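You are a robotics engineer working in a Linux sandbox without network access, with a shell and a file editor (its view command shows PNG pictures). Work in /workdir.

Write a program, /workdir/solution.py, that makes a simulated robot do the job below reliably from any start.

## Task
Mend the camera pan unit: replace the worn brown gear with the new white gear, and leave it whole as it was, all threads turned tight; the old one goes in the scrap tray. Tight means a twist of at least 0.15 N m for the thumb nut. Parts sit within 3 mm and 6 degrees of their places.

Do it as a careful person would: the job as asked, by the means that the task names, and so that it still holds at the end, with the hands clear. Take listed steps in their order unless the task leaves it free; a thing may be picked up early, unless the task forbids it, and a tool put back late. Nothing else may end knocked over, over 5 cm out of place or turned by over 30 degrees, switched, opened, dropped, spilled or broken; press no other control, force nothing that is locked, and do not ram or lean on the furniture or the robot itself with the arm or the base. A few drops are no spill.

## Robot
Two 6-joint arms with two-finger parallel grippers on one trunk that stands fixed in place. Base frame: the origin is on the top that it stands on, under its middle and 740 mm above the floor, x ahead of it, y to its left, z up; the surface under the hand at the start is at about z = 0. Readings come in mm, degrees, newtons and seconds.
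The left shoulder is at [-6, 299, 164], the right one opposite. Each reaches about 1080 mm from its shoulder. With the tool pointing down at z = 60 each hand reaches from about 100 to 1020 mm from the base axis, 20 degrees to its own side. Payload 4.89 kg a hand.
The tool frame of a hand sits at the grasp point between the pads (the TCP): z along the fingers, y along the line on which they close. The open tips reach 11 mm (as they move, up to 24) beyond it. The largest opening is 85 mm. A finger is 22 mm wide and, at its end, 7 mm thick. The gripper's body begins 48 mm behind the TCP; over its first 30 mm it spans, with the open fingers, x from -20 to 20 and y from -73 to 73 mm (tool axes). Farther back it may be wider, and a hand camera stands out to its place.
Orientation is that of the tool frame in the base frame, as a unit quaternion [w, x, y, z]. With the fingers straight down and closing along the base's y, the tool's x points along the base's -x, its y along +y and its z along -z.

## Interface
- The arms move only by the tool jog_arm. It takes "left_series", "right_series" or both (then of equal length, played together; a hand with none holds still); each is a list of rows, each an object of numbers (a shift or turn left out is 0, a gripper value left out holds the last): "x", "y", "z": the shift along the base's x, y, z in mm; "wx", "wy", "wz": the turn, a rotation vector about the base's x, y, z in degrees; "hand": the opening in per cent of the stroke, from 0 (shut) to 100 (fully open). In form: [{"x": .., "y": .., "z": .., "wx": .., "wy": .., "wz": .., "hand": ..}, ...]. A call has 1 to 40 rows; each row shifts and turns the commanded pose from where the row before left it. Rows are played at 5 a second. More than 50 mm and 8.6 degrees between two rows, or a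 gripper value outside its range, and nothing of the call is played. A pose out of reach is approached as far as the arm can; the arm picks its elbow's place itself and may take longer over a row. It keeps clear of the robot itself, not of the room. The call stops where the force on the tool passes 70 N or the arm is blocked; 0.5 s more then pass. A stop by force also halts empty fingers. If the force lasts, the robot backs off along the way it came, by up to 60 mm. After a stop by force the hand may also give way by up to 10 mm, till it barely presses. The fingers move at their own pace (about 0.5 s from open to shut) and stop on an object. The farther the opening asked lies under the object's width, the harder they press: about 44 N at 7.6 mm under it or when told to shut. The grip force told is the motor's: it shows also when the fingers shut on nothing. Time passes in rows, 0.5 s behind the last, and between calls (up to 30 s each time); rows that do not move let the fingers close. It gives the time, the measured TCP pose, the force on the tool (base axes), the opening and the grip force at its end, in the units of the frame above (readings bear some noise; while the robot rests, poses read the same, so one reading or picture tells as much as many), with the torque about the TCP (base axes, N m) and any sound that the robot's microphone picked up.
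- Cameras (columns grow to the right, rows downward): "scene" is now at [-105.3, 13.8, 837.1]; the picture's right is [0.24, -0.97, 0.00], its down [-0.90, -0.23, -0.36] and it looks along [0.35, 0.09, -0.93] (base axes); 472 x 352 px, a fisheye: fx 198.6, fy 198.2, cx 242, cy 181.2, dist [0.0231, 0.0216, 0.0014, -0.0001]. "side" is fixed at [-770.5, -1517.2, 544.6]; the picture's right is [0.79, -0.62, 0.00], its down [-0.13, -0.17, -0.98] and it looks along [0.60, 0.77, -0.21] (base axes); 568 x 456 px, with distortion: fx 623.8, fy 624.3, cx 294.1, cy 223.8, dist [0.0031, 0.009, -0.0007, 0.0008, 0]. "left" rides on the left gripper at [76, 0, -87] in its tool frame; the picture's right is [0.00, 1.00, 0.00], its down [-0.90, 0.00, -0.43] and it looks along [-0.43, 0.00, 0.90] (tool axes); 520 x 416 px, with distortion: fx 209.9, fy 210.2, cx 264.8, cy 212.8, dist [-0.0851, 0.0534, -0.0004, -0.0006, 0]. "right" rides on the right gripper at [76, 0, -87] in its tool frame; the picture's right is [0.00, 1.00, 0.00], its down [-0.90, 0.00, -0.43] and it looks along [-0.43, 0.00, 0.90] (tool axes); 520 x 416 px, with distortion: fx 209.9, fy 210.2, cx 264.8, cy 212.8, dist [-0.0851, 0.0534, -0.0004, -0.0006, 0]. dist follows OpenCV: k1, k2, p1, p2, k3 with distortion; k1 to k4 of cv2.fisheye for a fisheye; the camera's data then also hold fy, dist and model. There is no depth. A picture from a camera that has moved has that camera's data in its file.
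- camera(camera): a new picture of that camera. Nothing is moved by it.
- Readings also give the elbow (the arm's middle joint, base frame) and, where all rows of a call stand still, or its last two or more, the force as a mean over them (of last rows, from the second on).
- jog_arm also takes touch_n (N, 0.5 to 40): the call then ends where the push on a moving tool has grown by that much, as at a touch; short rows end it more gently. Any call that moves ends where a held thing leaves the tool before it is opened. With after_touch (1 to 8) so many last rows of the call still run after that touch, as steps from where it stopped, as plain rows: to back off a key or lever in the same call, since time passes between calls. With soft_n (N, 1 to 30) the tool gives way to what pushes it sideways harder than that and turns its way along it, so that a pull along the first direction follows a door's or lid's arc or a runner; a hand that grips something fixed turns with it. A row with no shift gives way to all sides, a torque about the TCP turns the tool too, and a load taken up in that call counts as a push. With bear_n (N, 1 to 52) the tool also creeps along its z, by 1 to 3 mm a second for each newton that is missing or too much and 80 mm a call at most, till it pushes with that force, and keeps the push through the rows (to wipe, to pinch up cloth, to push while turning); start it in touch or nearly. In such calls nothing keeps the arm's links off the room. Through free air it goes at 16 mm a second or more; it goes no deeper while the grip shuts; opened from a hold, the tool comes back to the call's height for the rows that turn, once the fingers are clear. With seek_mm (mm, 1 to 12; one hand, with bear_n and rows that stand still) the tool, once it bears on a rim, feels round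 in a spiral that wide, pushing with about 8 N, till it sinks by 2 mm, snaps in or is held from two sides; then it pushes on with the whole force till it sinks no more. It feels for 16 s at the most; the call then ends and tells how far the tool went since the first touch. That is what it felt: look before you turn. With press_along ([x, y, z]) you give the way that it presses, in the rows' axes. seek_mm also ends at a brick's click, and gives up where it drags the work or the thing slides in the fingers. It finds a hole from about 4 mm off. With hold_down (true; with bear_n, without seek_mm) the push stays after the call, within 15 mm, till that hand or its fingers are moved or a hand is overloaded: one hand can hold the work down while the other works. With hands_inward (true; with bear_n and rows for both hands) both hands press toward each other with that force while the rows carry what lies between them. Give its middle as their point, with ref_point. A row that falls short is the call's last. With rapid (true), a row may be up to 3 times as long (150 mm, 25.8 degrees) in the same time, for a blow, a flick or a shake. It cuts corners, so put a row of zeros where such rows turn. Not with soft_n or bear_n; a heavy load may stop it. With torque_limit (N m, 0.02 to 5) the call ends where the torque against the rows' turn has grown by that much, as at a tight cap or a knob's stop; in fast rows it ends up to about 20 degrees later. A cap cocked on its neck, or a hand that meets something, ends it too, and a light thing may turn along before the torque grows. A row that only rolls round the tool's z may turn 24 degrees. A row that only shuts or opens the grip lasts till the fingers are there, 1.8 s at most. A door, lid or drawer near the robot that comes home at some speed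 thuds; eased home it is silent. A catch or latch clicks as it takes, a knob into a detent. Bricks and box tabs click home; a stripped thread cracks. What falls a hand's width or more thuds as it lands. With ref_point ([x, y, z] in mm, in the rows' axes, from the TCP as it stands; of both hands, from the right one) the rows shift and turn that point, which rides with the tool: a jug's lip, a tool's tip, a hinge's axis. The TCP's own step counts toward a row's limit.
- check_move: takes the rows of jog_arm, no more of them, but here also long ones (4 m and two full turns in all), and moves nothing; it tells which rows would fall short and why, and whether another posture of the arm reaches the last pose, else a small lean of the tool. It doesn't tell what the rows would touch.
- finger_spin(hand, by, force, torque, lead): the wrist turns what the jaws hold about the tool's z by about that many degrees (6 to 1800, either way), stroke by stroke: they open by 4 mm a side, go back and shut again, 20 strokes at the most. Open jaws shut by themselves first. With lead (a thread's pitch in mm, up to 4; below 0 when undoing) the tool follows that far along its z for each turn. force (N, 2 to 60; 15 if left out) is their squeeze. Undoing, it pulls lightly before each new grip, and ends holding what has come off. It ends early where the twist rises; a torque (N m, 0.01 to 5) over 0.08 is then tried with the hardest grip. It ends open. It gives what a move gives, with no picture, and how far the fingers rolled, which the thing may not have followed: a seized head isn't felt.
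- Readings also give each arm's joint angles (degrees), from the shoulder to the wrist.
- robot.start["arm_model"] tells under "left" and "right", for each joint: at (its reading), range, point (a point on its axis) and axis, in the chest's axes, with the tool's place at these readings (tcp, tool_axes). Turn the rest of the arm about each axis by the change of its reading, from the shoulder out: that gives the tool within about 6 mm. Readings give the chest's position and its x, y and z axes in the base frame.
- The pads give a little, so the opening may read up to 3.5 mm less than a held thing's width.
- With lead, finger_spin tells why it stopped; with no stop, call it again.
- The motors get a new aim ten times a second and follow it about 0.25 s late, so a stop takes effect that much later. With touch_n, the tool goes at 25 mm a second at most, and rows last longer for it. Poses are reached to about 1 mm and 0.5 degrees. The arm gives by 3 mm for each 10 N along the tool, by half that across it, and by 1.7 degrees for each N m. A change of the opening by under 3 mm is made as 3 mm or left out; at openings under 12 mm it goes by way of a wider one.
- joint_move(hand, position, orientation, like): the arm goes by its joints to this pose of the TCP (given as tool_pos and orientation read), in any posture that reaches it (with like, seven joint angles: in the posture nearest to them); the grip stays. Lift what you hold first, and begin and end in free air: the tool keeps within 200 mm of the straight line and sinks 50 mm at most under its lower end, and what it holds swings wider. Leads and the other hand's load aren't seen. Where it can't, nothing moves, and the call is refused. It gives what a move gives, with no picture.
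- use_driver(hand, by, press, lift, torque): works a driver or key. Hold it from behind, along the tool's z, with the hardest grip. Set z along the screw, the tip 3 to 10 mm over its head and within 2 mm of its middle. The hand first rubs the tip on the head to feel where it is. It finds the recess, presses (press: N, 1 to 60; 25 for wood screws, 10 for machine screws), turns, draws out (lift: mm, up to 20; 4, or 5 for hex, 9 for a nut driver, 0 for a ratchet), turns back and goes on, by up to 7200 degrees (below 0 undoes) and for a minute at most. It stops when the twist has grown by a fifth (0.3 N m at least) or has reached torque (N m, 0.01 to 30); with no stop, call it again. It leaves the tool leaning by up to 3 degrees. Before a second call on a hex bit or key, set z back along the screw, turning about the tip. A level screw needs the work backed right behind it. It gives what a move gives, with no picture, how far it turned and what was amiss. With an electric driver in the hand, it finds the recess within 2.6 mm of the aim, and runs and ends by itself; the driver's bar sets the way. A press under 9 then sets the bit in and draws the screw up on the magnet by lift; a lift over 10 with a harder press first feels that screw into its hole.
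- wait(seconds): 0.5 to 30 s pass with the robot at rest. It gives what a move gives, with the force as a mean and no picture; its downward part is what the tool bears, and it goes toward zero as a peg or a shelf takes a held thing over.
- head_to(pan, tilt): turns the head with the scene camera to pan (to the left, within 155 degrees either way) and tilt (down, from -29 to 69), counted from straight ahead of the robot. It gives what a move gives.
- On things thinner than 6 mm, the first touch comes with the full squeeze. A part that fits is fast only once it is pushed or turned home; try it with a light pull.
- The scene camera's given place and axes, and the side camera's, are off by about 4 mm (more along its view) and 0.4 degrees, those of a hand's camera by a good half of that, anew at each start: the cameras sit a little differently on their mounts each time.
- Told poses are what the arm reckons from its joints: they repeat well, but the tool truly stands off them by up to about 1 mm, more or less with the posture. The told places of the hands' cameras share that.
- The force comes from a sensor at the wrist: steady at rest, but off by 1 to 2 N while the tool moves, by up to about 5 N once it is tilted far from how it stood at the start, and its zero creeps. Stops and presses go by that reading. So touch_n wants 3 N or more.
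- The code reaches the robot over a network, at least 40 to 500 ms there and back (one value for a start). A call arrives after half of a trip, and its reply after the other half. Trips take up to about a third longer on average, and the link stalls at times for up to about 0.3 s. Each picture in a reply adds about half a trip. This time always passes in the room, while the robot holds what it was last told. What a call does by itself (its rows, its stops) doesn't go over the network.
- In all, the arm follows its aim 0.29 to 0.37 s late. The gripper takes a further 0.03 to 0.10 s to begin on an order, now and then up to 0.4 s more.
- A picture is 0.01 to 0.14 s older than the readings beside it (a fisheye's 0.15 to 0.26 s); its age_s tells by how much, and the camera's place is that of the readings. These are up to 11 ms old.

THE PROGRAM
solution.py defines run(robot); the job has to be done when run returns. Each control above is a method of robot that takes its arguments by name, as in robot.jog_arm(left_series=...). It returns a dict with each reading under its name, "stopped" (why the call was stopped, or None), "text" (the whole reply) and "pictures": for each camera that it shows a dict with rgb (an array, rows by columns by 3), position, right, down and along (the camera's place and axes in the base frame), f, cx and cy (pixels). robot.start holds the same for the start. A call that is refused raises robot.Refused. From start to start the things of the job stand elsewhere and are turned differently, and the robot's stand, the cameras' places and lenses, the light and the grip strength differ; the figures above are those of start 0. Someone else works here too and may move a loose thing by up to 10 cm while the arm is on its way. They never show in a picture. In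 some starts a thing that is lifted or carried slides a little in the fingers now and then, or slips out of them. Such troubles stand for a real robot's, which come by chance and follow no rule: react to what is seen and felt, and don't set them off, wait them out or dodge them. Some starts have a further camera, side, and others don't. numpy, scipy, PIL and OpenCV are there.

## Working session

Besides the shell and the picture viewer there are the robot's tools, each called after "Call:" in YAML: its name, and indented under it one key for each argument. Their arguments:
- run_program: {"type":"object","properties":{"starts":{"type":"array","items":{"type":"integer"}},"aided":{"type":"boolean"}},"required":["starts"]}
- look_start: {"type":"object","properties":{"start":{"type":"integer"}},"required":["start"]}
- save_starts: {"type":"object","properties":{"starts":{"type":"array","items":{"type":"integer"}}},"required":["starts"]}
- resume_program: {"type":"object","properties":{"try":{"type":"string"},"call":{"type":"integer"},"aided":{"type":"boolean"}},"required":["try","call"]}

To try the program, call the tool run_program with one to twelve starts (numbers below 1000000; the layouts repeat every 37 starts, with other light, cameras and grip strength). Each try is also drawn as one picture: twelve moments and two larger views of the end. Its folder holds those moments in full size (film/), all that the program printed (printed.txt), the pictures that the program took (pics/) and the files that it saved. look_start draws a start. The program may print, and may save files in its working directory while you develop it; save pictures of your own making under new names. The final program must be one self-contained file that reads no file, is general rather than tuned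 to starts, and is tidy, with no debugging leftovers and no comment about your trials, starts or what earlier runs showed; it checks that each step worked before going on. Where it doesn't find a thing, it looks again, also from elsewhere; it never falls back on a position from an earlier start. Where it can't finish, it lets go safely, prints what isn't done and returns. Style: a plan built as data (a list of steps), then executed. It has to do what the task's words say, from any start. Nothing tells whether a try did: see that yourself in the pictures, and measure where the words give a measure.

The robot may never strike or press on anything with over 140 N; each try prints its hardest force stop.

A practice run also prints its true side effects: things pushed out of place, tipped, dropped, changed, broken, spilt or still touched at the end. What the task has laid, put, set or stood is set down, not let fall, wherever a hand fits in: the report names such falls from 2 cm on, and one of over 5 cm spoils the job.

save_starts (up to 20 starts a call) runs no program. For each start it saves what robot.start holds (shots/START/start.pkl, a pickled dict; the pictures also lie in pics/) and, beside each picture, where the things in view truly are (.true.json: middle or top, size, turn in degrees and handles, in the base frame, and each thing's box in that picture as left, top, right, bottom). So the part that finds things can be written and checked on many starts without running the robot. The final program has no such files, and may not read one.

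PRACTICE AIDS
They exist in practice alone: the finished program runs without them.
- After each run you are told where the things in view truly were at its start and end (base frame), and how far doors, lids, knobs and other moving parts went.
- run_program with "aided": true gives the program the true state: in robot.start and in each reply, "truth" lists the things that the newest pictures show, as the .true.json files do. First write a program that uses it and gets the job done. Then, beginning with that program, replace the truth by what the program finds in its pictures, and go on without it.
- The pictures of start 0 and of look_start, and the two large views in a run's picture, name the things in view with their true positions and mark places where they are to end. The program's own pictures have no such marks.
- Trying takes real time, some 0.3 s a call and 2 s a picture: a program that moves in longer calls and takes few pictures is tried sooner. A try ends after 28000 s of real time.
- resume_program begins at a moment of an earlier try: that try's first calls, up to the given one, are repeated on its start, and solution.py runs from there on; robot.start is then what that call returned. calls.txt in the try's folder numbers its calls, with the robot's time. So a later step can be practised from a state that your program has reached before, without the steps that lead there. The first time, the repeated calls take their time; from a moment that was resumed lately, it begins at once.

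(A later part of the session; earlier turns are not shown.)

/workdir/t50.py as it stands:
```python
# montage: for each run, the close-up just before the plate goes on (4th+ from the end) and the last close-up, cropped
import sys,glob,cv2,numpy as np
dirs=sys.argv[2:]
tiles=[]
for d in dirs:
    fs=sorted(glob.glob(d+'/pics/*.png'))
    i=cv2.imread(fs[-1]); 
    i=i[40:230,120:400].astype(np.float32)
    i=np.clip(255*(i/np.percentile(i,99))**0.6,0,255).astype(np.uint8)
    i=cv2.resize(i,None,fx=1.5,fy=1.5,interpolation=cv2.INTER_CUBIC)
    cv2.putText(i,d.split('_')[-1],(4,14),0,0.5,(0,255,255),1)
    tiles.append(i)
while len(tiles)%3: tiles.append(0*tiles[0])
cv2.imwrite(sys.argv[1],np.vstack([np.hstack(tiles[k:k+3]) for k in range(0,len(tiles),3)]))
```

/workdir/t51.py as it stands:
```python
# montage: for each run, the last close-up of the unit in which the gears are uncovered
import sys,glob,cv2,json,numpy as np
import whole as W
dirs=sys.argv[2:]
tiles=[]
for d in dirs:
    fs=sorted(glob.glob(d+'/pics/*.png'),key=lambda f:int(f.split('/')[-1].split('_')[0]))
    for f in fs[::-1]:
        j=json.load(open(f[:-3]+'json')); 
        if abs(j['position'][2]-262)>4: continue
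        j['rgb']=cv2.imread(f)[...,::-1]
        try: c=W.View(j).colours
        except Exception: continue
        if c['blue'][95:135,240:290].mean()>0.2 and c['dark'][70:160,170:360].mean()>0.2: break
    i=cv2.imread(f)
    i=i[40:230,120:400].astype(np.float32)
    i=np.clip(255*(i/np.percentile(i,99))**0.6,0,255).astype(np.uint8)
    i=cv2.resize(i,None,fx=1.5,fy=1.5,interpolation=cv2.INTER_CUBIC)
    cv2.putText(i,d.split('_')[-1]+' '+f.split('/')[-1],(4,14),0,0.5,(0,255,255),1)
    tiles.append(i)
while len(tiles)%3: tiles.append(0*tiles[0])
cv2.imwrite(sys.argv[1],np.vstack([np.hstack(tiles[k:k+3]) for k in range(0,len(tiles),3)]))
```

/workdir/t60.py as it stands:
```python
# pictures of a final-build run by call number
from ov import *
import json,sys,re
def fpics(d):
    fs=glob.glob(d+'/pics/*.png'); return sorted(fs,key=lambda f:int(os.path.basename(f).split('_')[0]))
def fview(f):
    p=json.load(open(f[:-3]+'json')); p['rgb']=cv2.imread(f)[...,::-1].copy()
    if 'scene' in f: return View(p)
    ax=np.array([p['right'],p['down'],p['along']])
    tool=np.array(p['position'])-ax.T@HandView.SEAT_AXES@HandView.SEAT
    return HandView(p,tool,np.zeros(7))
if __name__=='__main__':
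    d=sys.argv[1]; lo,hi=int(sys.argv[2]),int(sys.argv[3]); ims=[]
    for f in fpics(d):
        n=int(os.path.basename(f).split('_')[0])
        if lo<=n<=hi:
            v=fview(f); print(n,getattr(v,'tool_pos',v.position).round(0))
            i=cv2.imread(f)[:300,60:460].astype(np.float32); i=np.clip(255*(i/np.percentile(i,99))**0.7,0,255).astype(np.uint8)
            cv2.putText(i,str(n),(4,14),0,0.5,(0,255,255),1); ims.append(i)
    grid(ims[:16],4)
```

View /workdir/v/c.png

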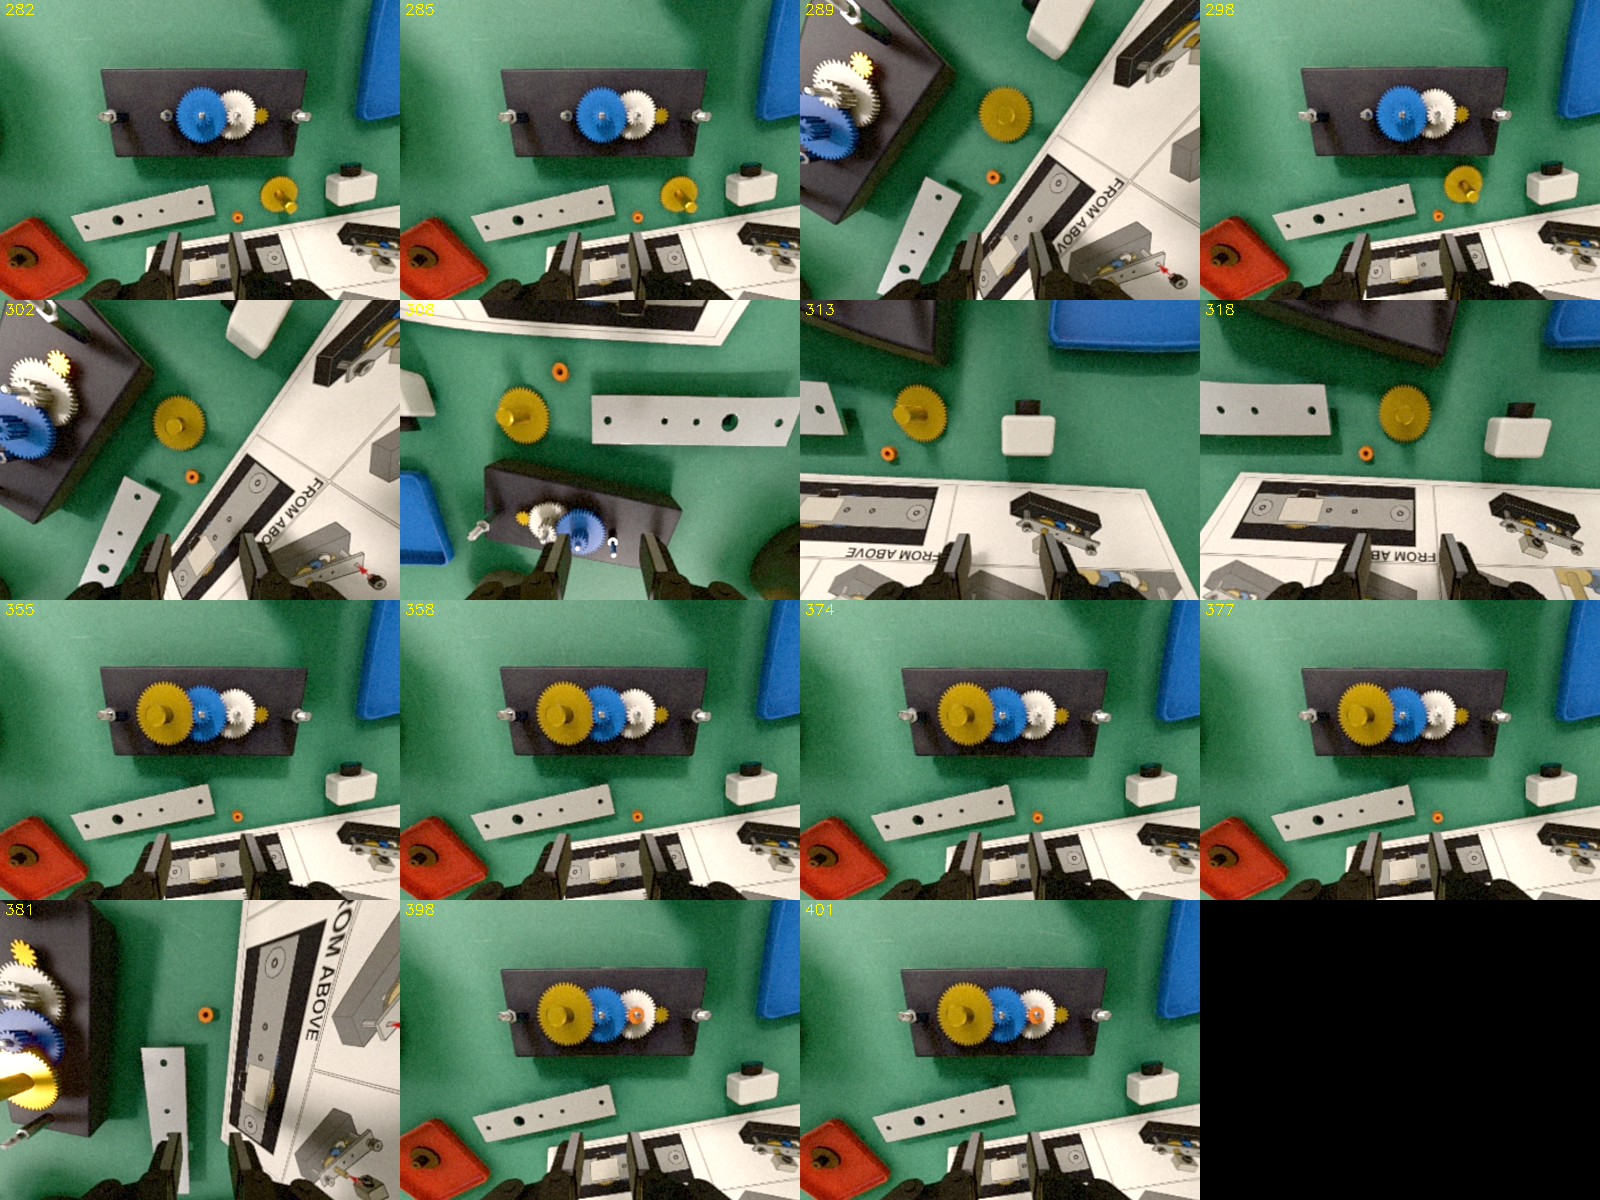

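View /workdir/v/a.png

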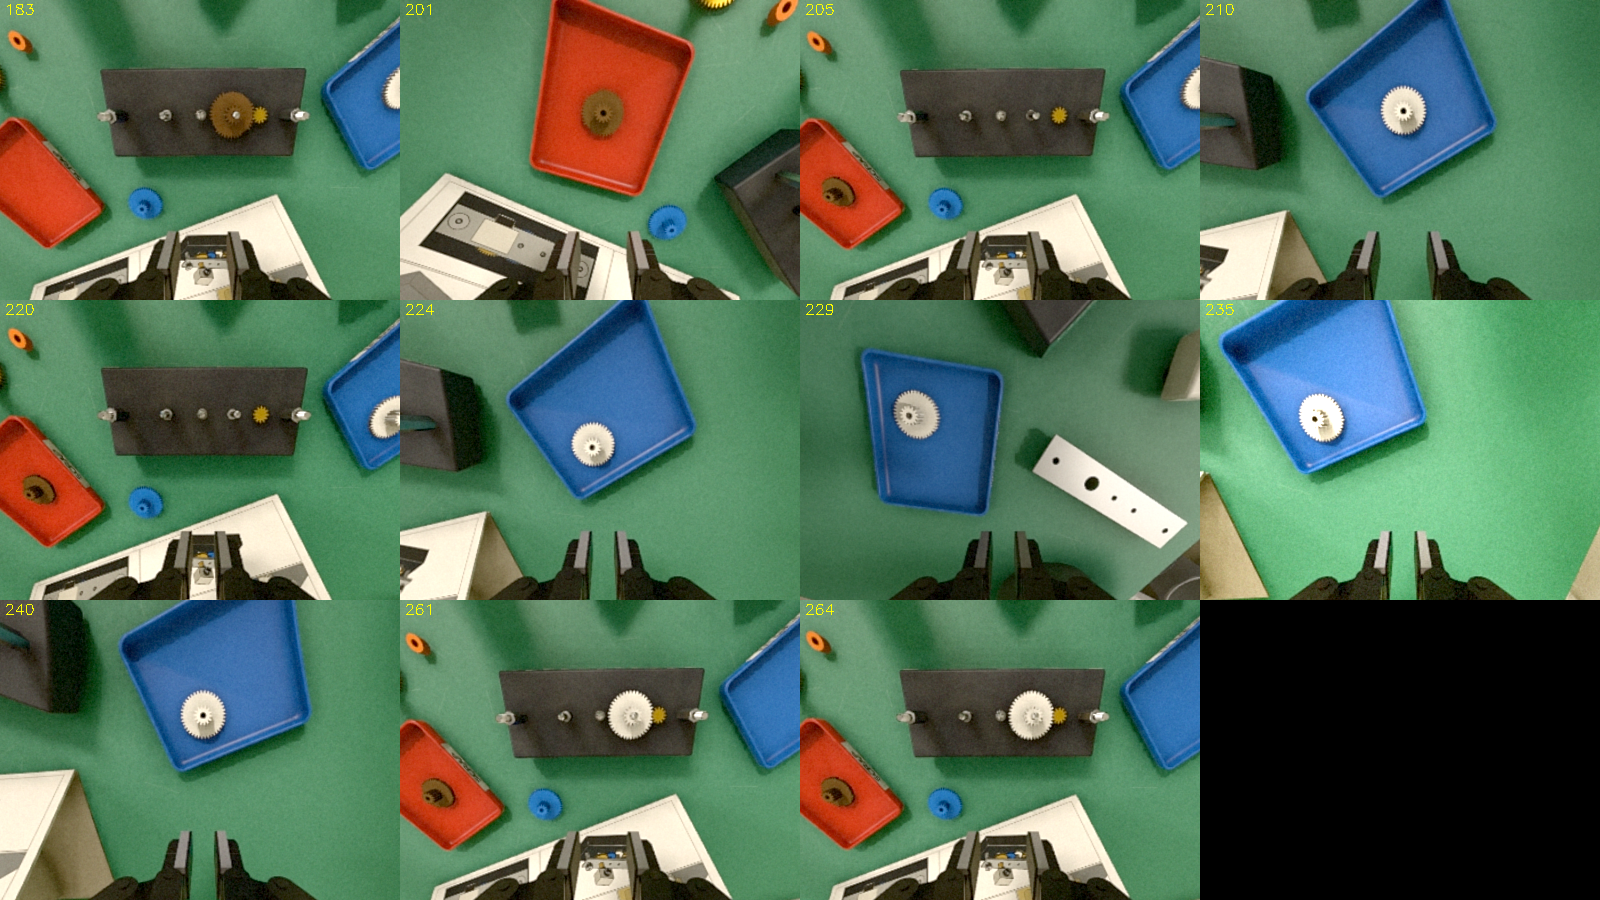

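Call:
run_program:
  starts: [271,272,273,274,275,276,277,278,279,280,281,282]

```text
start 271: the program ran to its end; ended at 1478 s after 466 calls; force stops 0; side effects: none; picture: runs/053_start271/film.png
truly, at the start (base frame, mm): pan unit housing middle [211.0, -89.0, 48.0], turned -113.0 degrees; white gear middle [305.0, 303.0, 15.0], turned -61.0 degrees; blue gear middle [210.0, -91.0, 65.0], turned -113.0 degrees; brass output gear middle [198.0, -119.0, 87.0], turned -113.0 degrees; bearing plate middle [211.0, -89.0, 81.0], turned -113.0 degrees; thumb nut middle [242.0, -17.0, 92.0], turned -113.0 degrees; thumb nut middle [180.0, -161.0, 92.0], turned -113.0 degrees; study camera middle [192.0, -117.0, 123.0], turned -113.0 degrees; worn brown gear middle [221.0, -64.0, 57.0], turned -113.0 degrees; pan scrap top [217.0, -365.0, 4.0], turned -129.0 degrees; pan unit leaflet middle [513.0, 44.0, 133.0], turned -91.0 degrees; scrap tray middle [217.0, -365.0, 9.0], turned -129.0 degrees
truly, at the end (base frame, mm): pan unit housing middle [209.0, -87.0, 48.0], turned -113.0 degrees; blue gear middle [208.0, -89.0, 65.0], turned -113.0 degrees; brass output gear middle [196.0, -118.0, 87.0], turned -114.0 degrees; bearing plate middle [209.0, -87.0, 80.0], turned -113.0 degrees; thumb nut middle [239.0, -15.0, 92.0], turned -159.0 degrees; thumb nut middle [178.0, -159.0, 92.0], turned -31.0 degrees; study camera middle [191.0, -116.0, 123.0], turned -113.0 degrees; worn brown gear middle [217.0, -365.0, 15.0], turned -120.0 degrees; pan scrap top [217.0, -365.0, 4.0], turned -129.0 degrees
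put on the thumb nut at the output end: the fingers did not close on the thumb nut at the output end
The worn gear is in the scrap tray, and the unit is whole again with the new gear in it.

start 272: the program ran to its end; ended at 1475 s after 491 calls; force stops 0; side effects: none; picture: runs/053_start272/film.png
truly, at the start (base frame, mm): pan unit housing middle [245.0, -33.0, 48.0], turned -113.0 degrees; white gear middle [141.0, 206.0, 15.0], turned -126.0 degrees; blue gear middle [244.0, -35.0, 65.0], turned -113.0 degrees; brass output gear middle [232.0, -63.0, 87.0], turned -113.0 degrees; bearing plate middle [245.0, -33.0, 81.0], turned -113.0 degrees; thumb nut middle [275.0, 39.0, 92.0], turned -113.0 degrees; thumb nut middle [215.0, -105.0, 92.0], turned -113.0 degrees; study camera middle [227.0, -61.0, 123.0], turned -113.0 degrees; worn brown gear middle [256.0, -8.0, 57.0], turned -113.0 degrees; pan scrap top [200.0, -249.0, 4.0], turned -61.0 degrees; pan unit leaflet middle [437.0, -81.0, 133.0], turned -91.0 degrees; scrap tray middle [200.0, -249.0, 9.0], turned -61.0 degrees
truly, at the end (base frame, mm): pan unit housing middle [242.0, -31.0, 48.0], turned -113.0 degrees; white gear middle [253.0, -6.0, 57.0], turned 72.0 degrees; blue gear middle [242.0, -32.0, 65.0], turned -112.0 degrees; brass output gear middle [230.0, -61.0, 87.0], turned -112.0 degrees; bearing plate middle [243.0, -31.0, 80.0], turned -113.0 degrees; thumb nut middle [272.0, 41.0, 92.0], turned -32.0 degrees; thumb nut middle [212.0, -103.0, 92.0], turned -35.0 degrees; study camera middle [224.0, -59.0, 123.0], turned -112.0 degrees; worn brown gear middle [201.0, -250.0, 15.0], turned -120.0 degrees; pan scrap top [200.0, -249.0, 4.0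], turned -61.0 degrees
put on the thumb nut at the output end: the fingers did not close on the thumb nut at the output end
The worn gear is in the scrap tray, and the unit is whole again with the new gear in it.

start 273: the program ran to its end; ended at 1357 s after 429 calls; force stops 0; side effects: none; picture: runs/053_start273/film.png
truly, at the start (base frame, mm): pan unit housing middle [161.0, -58.0, 48.0], turned -33.0 degrees; white gear middle [173.0, 223.0, 15.0], turned -60.0 degrees; blue gear middle [162.0, -59.0, 65.0], turned -33.0 degrees; brass output gear middle [188.0, -76.0, 87.0], turned -33.0 degrees; bearing plate middle [161.0, -58.0, 81.0], turned -33.0 degrees; thumb nut middle [95.0, -15.0, 92.0], turned -33.0 degrees; thumb nut middle [226.0, -100.0, 92.0], turned -33.0 degrees; study camera middle [185.0, -81.0, 123.0], turned -33.0 degrees; worn brown gear middle [138.0, -43.0, 57.0], turned -33.0 degrees; pan scrap top [217.0, -249.0, 4.0], turned -20.0 degrees; pan unit leaflet middle [473.0, -203.0, 133.0], turned -95.0 degrees
truly, at the end (base frame, mm): pan unit housing middle [161.0, -56.0, 48.0], turned -33.0 degrees; white gear middle [138.0, -41.0, 57.0], turned 147.0 degrees; blue gear middle [162.0, -58.0, 65.0], turned -33.0 degrees; brass output gear middle [188.0, -74.0, 87.0], turned -33.0 degrees; bearing plate middle [161.0, -57.0, 81.0], turned -33.0 degrees; thumb nut middle [95.0, -14.0, 92.0], turned 131.0 degrees; thumb nut middle [226.0, -99.0, 92.0], turned -13.0 degrees; study camera middle [185.0, -79.0, 123.0], turned -33.0 degrees; worn brown gear middle [217.0, -248.0, 15.0], turned -30.0 degrees; pan scrap top [217.0, -249.0, 4.0], turned -20.0 degrees
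The worn gear is in the scrap tray, and the unit is whole again with the new gear in it.

start 274: the program ran to its end; ended at 1336 s after 417 calls; force stops 0; side effects: none; picture: runs/053_start274/film.png
truly, at the start (base frame, mm): pan unit housing middle [193.0, 34.0, 48.0], turned -91.0 degrees; white gear middle [208.0, 227.0, 15.0], turned -104.0 degrees; blue gear middle [193.0, 32.0, 65.0], turned -91.0 degrees; brass output gear middle [192.0, 1.0, 87.0], turned -91.0 degrees; bearing plate middle [193.0, 34.0, 81.0], turned -91.0 degrees; thumb nut middle [193.0, 112.0, 92.0], turned -91.0 degrees; thumb nut middle [192.0, -44.0, 92.0], turned -91.0 degrees; study camera middle [186.0, 1.0, 123.0], turned -91.0 degrees; worn brown gear middle [193.0, 61.0, 57.0], turned -91.0 degrees; pan scrap top [330.0, -328.0, 4.0], turned -88.0 degrees; pan unit leaflet middle [487.0, 99.0, 133.0], turned -77.0 degrees; scrap tray middle [330.0, -328.0, 9.0], turned -88.0 degrees
truly, at the end (base frame, mm): pan unit housing middle [190.0, 33.0, 48.0], turned -91.0 degrees; white gear middle [191.0, 60.0, 57.0], turned 85.0 degrees; blue gear middle [191.0, 31.0, 65.0], turned -91.0 degrees; brass output gear middle [190.0, 0.0, 87.0], turned -91.0 degrees; bearing plate middle [191.0, 34.0, 81.0], turned -91.0 degrees; thumb nut middle [192.0, 111.0, 92.0], turned -79.0 degrees; thumb nut middle [189.0, -45.0, 92.0], turned -161.0 degrees; study camera middle [184.0, 0.0, 123.0], turned -91.0 degrees; worn brown gear middle [329.0, -328.0, 15.0], turned -150.0 degrees; pan scrap top [330.0, -328.0, 4.0], turned -88.0 degrees
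The worn gear is in the scrap tray, and the unit is whole again with the new gear in it.

start 275: the program ran to its end; ended at 1380 s after 446 calls; force stops 0; side effects: none; picture: runs/053_start275/film.png
truly, at the start (base frame, mm): pan unit housing middle [256.0, -56.0, 48.0], turned 104.0 degrees; white gear middle [22.0, -232.0, 15.0], turned 76.0 degrees; blue gear middle [255.0, -54.0, 65.0], turned 104.0 degrees; brass output gear middle [247.0, -24.0, 87.0], turned 104.0 degrees; bearing plate middle [256.0, -56.0, 81.0], turned 104.0 degrees; thumb nut middle [275.0, -131.0, 92.0], turned 104.0 degrees; thumb nut middle [236.0, 20.0, 92.0], turned 104.0 degrees; study camera middle [253.0, -22.0, 123.0], turned 104.0 degrees; worn brown gear middle [262.0, -82.0, 57.0], turned 104.0 degrees; pan scrap top [65.0, 169.0, 4.0], turned -144.0 degrees; plate rest middle [255.0, 190.0, 9.0], turned 90.0 degrees
truly, at the end (base frame, mm): pan unit housing middle [254.0, -55.0, 48.0], turned 105.0 degrees; white gear middle [261.0, -81.0, 57.0], turned 101.0 degrees; blue gear middle [253.0, -53.0, 65.0], turned 105.0 degrees; brass output gear middle [245.0, -23.0, 87.0], turned 105.0 degrees; bearing plate middle [254.0, -56.0, 80.0], turned 105.0 degrees; thumb nut middle [274.0, -130.0, 92.0], turned 155.0 degrees; thumb nut middle [234.0, 20.0, 92.0], turned 158.0 degrees; study camera middle [251.0, -22.0, 123.0], turned 105.0 degrees; worn brown gear middle [65.0, 170.0, 15.0], turned 150.0 degrees; pan scrap top [65.0, 169.0, 4.0], turned -144.0 degrees
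The worn gear is in the scrap tray, and the unit is whole again with the new gear in it.

start 276: the program ran to its end; ended at 1452 s after 412 calls; force stops 0; side effects: none; picture: runs/053_start276/film.png
truly, at the start (base frame, mm): pan unit housing middle [182.0, -89.0, 48.0], turned -141.0 degrees; white gear middle [213.0, 152.0, 15.0], turned -117.0 degrees; blue gear middle [181.0, -90.0, 65.0], turned -141.0 degrees; brass output gear middle [157.0, -110.0, 87.0], turned -141.0 degrees; orange spacer middle [203.0, -72.0, 72.0], turned -141.0 degrees; bearing plate middle [182.0, -89.0, 81.0], turned -141.0 degrees; thumb nut middle [243.0, -40.0, 92.0], turned -141.0 degrees; thumb nut middle [122.0, -138.0, 92.0], turned -141.0 degrees; study camera middle [153.0, -105.0, 123.0], turned -141.0 degrees; worn brown gear middle [203.0, -72.0, 57.0], turned -141.0 degrees; pan scrap top [245.0, -387.0, 4.0], turned -58.0 degrees; pan unit leaflet middle [491.0, -84.0, 133.0], turned -97.0 degrees; spares tray middle [213.0, 152.0, 9.0], turned -117.0 degrees
truly, at the end (base frame, mm): pan unit housing middle [181.0, -87.0, 48.0], turned -141.0 degrees; white gear middle [202.0, -69.0, 57.0], turned 42.0 degrees; blue gear middle [180.0, -88.0, 65.0], turned -141.0 degrees; brass output gear middle [155.0, -108.0, 87.0], turned -140.0 degrees; orange spacer middle [202.0, -69.0, 72.0], turned -141.0 degrees; bearing plate middle [181.0, -87.0, 81.0], turned -141.0 degrees; thumb nut middle [241.0, -37.0, 92.0], turned 104.0 degrees; thumb nut middle [120.0, -136.0, 92.0], turned -167.0 degrees; study camera middle [151.0, -103.0, 123.0], turned -141.0 degrees; worn brown gear middle [245.0, -388.0, 15.0], turned -120.0 degrees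; pan scrap top [245.0, -387.0, 4.0], turned -58.0 degrees
The worn gear is in the scrap tray, and the unit is whole again with the new gear in it.

start 277: the program ran to its end; ended at 1401 s after 440 calls; force stops 0; side effects: none; picture: runs/053_start277/film.png
truly, at the start (base frame, mm): pan unit housing middle [175.0, -37.0, 48.0], turned -114.0 degrees; white gear middle [192.0, 221.0, 15.0], turned -54.0 degrees; blue gear middle [175.0, -39.0, 65.0], turned -114.0 degrees; brass output gear middle [162.0, -67.0, 87.0], turned -114.0 degrees; bearing plate middle [175.0, -37.0, 81.0], turned -114.0 degrees; thumb nut middle [207.0, 34.0, 92.0], turned -114.0 degrees; thumb nut middle [143.0, -108.0, 92.0], turned -114.0 degrees; study camera middle [156.0, -65.0, 123.0], turned -114.0 degrees; worn brown gear middle [186.0, -12.0, 57.0], turned -114.0 degrees; pan scrap top [250.0, -335.0, 4.0], turned -69.0 degrees; pan unit leaflet middle [475.0, -91.0, 133.0], turned -84.0 degrees; scrap tray middle [250.0, -335.0, 9.0], turned -69.0 degrees
truly, at the end (base frame, mm): pan unit housing middle [172.0, -36.0, 48.0], turned -115.0 degrees; white gear middle [183.0, -11.0, 57.0], turned 81.0 degrees; blue gear middle [172.0, -38.0, 65.0], turned -114.0 degrees; brass output gear middle [159.0, -66.0, 87.0], turned -115.0 degrees; bearing plate middle [173.0, -36.0, 81.0], turned -115.0 degrees; thumb nut middle [205.0, 35.0, 92.0], turned -13.0 degrees; thumb nut middle [140.0, -106.0, 92.0], turned -67.0 degrees; study camera middle [153.0, -63.0, 123.0], turned -114.0 degrees; worn brown gear middle [251.0, -334.0, 15.0], turned -120.0 degrees; pan scrap top [250.0, -335.0, 4.0], turned -69.0 degrees
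The worn gear is in the scrap tray, and the unit is whole again with the new gear in it.

start 278: the program ran to its end; ended at 1375 s after 412 calls; force stops 0; side effects: none; picture: runs/053_start278/film.png
truly, at the start (base frame, mm): pan unit housing middle [161.0, 66.0, 48.0], turned -61.0 degrees; white gear middle [233.0, 320.0, 15.0], turned -101.0 degrees; blue gear middle [161.0, 64.0, 65.0], turned -61.0 degrees; brass output gear middle [176.0, 37.0, 87.0], turned -61.0 degrees; bearing plate middle [161.0, 66.0, 81.0], turned -61.0 degrees; thumb nut middle [123.0, 134.0, 92.0], turned -61.0 degrees; thumb nut middle [198.0, -3.0, 92.0], turned -61.0 degrees; study camera middle [171.0, 34.0, 123.0], turned -61.0 degrees; worn brown gear middle [148.0, 89.0, 57.0], turned -61.0 degrees; pan scrap top [213.0, -144.0, 4.0], turned -171.0 degrees; pan unit leaflet middle [485.0, 55.0, 133.0], turned -77.0 degrees
truly, at the end (base frame, mm): pan unit housing middle [158.0, 64.0, 48.0], turned -62.0 degrees; white gear middle [146.0, 87.0, 57.0], turned 117.0 degrees; blue gear middle [159.0, 62.0, 65.0], turned -62.0 degrees; brass output gear middle [174.0, 35.0, 87.0], turned -62.0 degrees; bearing plate middle [158.0, 65.0, 80.0], turned -62.0 degrees; thumb nut middle [121.0, 132.0, 92.0], turned 108.0 degrees; thumb nut middle [196.0, -5.0, 92.0], turned 11.0 degrees; study camera middle [169.0, 32.0, 123.0], turned -62.0 degrees; worn brown gear middle [215.0, -142.0, 15.0], turned -82.0 degrees; pan scrap top [213.0, -144.0, 4.0], turned -171.0 degrees
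The worn gear is in the scrap tray, and the unit is whole again with the new gear in it.

start 279: the program ran to its end; ended at 1511 s after 464 calls; force stops 0; side effects: none; picture: runs/053_start279/film.png
truly, at the start (base frame, mm): pan unit housing middle [180.0, 4.0, 48.0], turned 8.0 degrees; white gear middle [152.0, -175.0, 15.0], turned 75.0 degrees; blue gear middle [182.0, 5.0, 65.0], turned 8.0 degrees; brass output gear middle [213.0, 9.0, 87.0], turned 8.0 degrees; bearing plate middle [180.0, 4.0, 81.0], turned 8.0 degrees; thumb nut middle [103.0, -6.0, 92.0], turned 8.0 degrees; thumb nut middle [258.0, 14.0, 92.0], turned 8.0 degrees; study camera middle [214.0, 3.0, 123.0], turned 8.0 degrees; worn brown gear middle [153.0, 1.0, 57.0], turned 8.0 degrees; pan scrap top [15.0, 177.0, 4.0], turned -111.0 degrees; plate rest middle [255.0, 290.0, 9.0], turned 90.0 degrees
truly, at the end (base frame, mm): pan unit housing middle [179.0, 7.0, 48.0], turned 8.0 degrees; white gear middle [152.0, 4.0, 57.0], turned 3.0 degrees; blue gear middle [181.0, 7.0, 65.0], turned 8.0 degrees; brass output gear middle [212.0, 12.0, 87.0], turned 8.0 degrees; bearing plate middle [180.0, 7.0, 81.0], turned 8.0 degrees; thumb nut middle [102.0, -3.0, 92.0], turned 153.0 degrees; thumb nut middle [257.0, 18.0, 92.0], turned 3.0 degrees; study camera middle [213.0, 6.0, 123.0], turned 8.0 degrees; worn brown gear middle [16.0, 177.0, 15.0], turned -31.0 degrees; pan scrap top [15.0, 177.0, 4.0], turned -111.0 degrees
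put on the thumb nut at the output end: the fingers did not close on the thumb nut at the output end
The worn gear is in the scrap tray, and the unit is whole again with the new gear in it.

start 280: the program ran to its end; ended at 1328 s after 421 calls; force stops 0; side effects: none; picture: runs/053_start280/film.png
truly, at the start (base frame, mm): pan unit housing middle [178.0, 75.0, 48.0], turned -164.0 degrees; white gear middle [189.0, 253.0, 15.0], turned -75.0 degrees; blue gear middle [176.0, 74.0, 65.0], turned -164.0 degrees; brass output gear middle [146.0, 66.0, 87.0], turned -164.0 degrees; bearing plate middle [178.0, 75.0, 81.0], turned -164.0 degrees; thumb nut middle [253.0, 96.0, 92.0], turned -164.0 degrees; thumb nut middle [103.0, 54.0, 92.0], turned -164.0 degrees; study camera middle [144.0, 72.0, 123.0], turned -164.0 degrees; worn brown gear middle [204.0, 82.0, 57.0], turned -164.0 degrees; pan scrap top [227.0, -192.0, 4.0], turned 46.0 degrees; pan unit leaflet middle [458.0, -66.0, 133.0], turned -97.0 degrees
truly, at the end (base frame, mm): pan unit housing middle [178.0, 72.0, 48.0], turned -164.0 degrees; white gear middle [204.0, 79.0, 57.0], turned 21.0 degrees; blue gear middle [176.0, 71.0, 65.0], turned -165.0 degrees; brass output gear middle [146.0, 63.0, 87.0], turned -164.0 degrees; bearing plate middle [178.0, 71.0, 81.0], turned -164.0 degrees; thumb nut middle [253.0, 93.0, 92.0], turned -68.0 degrees; thumb nut middle [103.0, 50.0, 92.0], turned -175.0 degrees; study camera middle [145.0, 69.0, 123.0], turned -164.0 degrees; worn brown gear middle [228.0, -193.0, 15.0], turned 150.0 degrees; pan scrap top [227.0, -192.0, 4.0], turned 46.0 degrees
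The worn gear is in the scrap tray, and the unit is whole again with the new gear in it.

start 281: the program ran to its end; ended at 1346 s after 435 calls; force stops 0; side effects: none; picture: runs/053_start281/film.png
truly, at the start (base frame, mm): pan unit housing middle [243.0, -62.0, 48.0], turned -138.0 degrees; white gear middle [119.0, 226.0, 15.0], turned -127.0 degrees; blue gear middle [242.0, -63.0, 65.0], turned -138.0 degrees; brass output gear middle [219.0, -84.0, 87.0], turned -138.0 degrees; bearing plate middle [243.0, -62.0, 81.0], turned -138.0 degrees; thumb nut middle [301.0, -10.0, 92.0], turned -138.0 degrees; thumb nut middle [185.0, -114.0, 92.0], turned -138.0 degrees; study camera middle [215.0, -79.0, 123.0], turned -138.0 degrees; worn brown gear middle [263.0, -44.0, 57.0], turned -138.0 degrees; pan scrap top [251.0, -252.0, 4.0], turned -92.0 degrees; pan unit leaflet middle [504.0, 72.0, 133.0], turned -95.0 degrees
truly, at the end (base frame, mm): pan unit housing middle [242.0, -63.0, 48.0], turned -138.0 degrees; white gear middle [263.0, -45.0, 57.0], turned 65.0 degrees; blue gear middle [241.0, -64.0, 65.0], turned -139.0 degrees; brass output gear middle [217.0, -85.0, 87.0], turned 78.0 degrees; bearing plate middle [243.0, -62.0, 81.0], turned -139.0 degrees; thumb nut middle [301.0, -11.0, 92.0], turned 172.0 degrees; thumb nut middle [184.0, -114.0, 92.0], turned -119.0 degrees; study camera middle [213.0, -80.0, 123.0], turned -139.0 degrees; worn brown gear middle [251.0, -253.0, 15.0], turned 180.0 degrees; pan scrap top [251.0, -252.0, 4.0], turned -92.0 degrees
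The worn gear is in the scrap tray, and the unit is whole again with the new gear in it.

start 282: the program ran to its end; ended at 1399 s after 441 calls; force stops 0; side effects: none; picture: runs/053_start282/film.png
truly, at the start (base frame, mm): pan unit housing middle [314.0, 18.0, 48.0], turned -82.0 degrees; white gear middle [318.0, 254.0, 15.0], turned -82.0 degrees; blue gear middle [314.0, 16.0, 65.0], turned -82.0 degrees; brass output gear middle [319.0, -15.0, 87.0], turned -82.0 degrees; bearing plate middle [314.0, 18.0, 81.0], turned -82.0 degrees; thumb nut middle [303.0, 95.0, 92.0], turned -82.0 degrees; thumb nut middle [326.0, -60.0, 92.0], turned -82.0 degrees; study camera middle [313.0, -16.0, 123.0], turned -82.0 degrees; worn brown gear middle [310.0, 44.0, 57.0], turned -82.0 degrees; pan scrap top [191.0, -207.0, 4.0], turned -23.0 degrees; pan unit leaflet middle [503.0, -86.0, 133.0], turned -95.0 degrees; spares tray middle [318.0, 254.0, 9.0], turned -82.0 degrees
truly, at the end (base frame, mm): pan unit housing middle [311.0, 16.0, 48.0], turned -82.0 degrees; white gear middle [307.0, 44.0, 57.0], turned 96.0 degrees; blue gear middle [311.0, 15.0, 65.0], turned -81.0 degrees; brass output gear middle [316.0, -16.0, 87.0], turned 111.0 degrees; bearing plate middle [311.0, 17.0, 81.0], turned -82.0 degrees; thumb nut middle [300.0, 94.0, 92.0], turned 140.0 degrees; thumb nut middle [322.0, -61.0, 92.0], turned 71.0 degrees; study camera middle [310.0, -17.0, 123.0], turned -82.0 degrees; worn brown gear middle [193.0, -208.0, 15.0], turned -90.0 degrees; pan scrap top [191.0, -207.0, 4.0], turned -23.0 degrees
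put on the brass output gear: the fingers did not close on the brass output gear
The worn gear is in the scrap tray, and the unit is whole again with the new gear in it.
```

```bash
cd /workdir && for s in 271 272 279 281 282; do echo $s; ls runs/053_start$s/pics | grep png | sed 's/.png//' | tail -22 | tr '\n' ' '; echo; done; python3 t50.py v/d.png runs/053_* && python3 t51.py v/b.png runs/053_*
```

```text
271
344_left 348_left 366_left 369_left 386_left 391_left 401_left 405_left 410_left 413_left 416_left 419_left 422_left 427_left 432_left 437_left 442_left 459_left 462_left 479_left 483_left 503_left 
272
367_left 371_left 388_left 391_left 409_left 414_left 426_left 431_left 435_left 438_left 441_left 445_left 448_left 452_left 457_left 463_left 468_left 485_left 488_left 505_left 509_left 529_left 
279
344_left 348_left 367_left 370_left 388_left 392_left 403_left 407_left 411_left 414_left 417_left 420_left 423_left 427_left 432_left 438_left 443_left 460_left 463_left 480_left 484_left 503_left 
281
268_right 273_right 278_right 297_right 300_right 304_right 324_right 327_right 332_right 344_right 358_right 361_right 365_right 382_right 385_right 402_right 406_right 424_right 427_right 444_right 448_right 467_right 
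282
280_right 285_right 290_right 308_right 311_right 315_right 334_right 337_right 341_right 354_right 365_right 368_right 372_right 390_right 393_right 410_right 414_right 432_right 435_right 452_right 456_right 477_right 
```

```bash
cd /workdir && python3 t60.py runs/053_start271 386 462 && cp v/a.png v/c.png && python3 t60.py runs/053_start279 388 463
```

```text
386 [ 282.00 -118.00  175.00]
391 [365.00 129.00 135.00]
401 [ 282.00 -117.00  174.00]
405 [365.00 127.00 134.00]
410 [ 122.00 -105.00  174.00]
413 [302.00 -72.00 174.00]
416 [161.00 -12.00 174.00]
419 [ 262.00 -162.00  174.00]
422 [287.00 204.00 279.00]
427 [305.00 113.00 134.00]
432 [413.00  68.00 133.00]
437 [281.00 -71.00 134.00]
442 [229.00  36.00 134.00]
459 [142.00 -58.00 175.00]
462 [141.00 -58.00 175.00]
388 [189.00 -68.00 175.00]
392 [ 357.00 -110.00  134.00]
403 [189.00 -68.00 174.00]
407 [ 358.00 -111.00  135.00]
411 [121.00  77.00 174.00]
414 [238.00 -61.00 174.00]
417 [218.00  89.00 174.00]
420 [137.00 -74.00 174.00]
423 [386.00  -6.00 279.00]
427 [349.00 -48.00 134.00]
432 [ 363.00 -162.00  134.00]
438 [ 178.00 -117.00  134.00]
443 [217.00 -48.00 135.00]
460 [188.00 -68.00 174.00]
463 [188.00 -68.00 175.00]
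```

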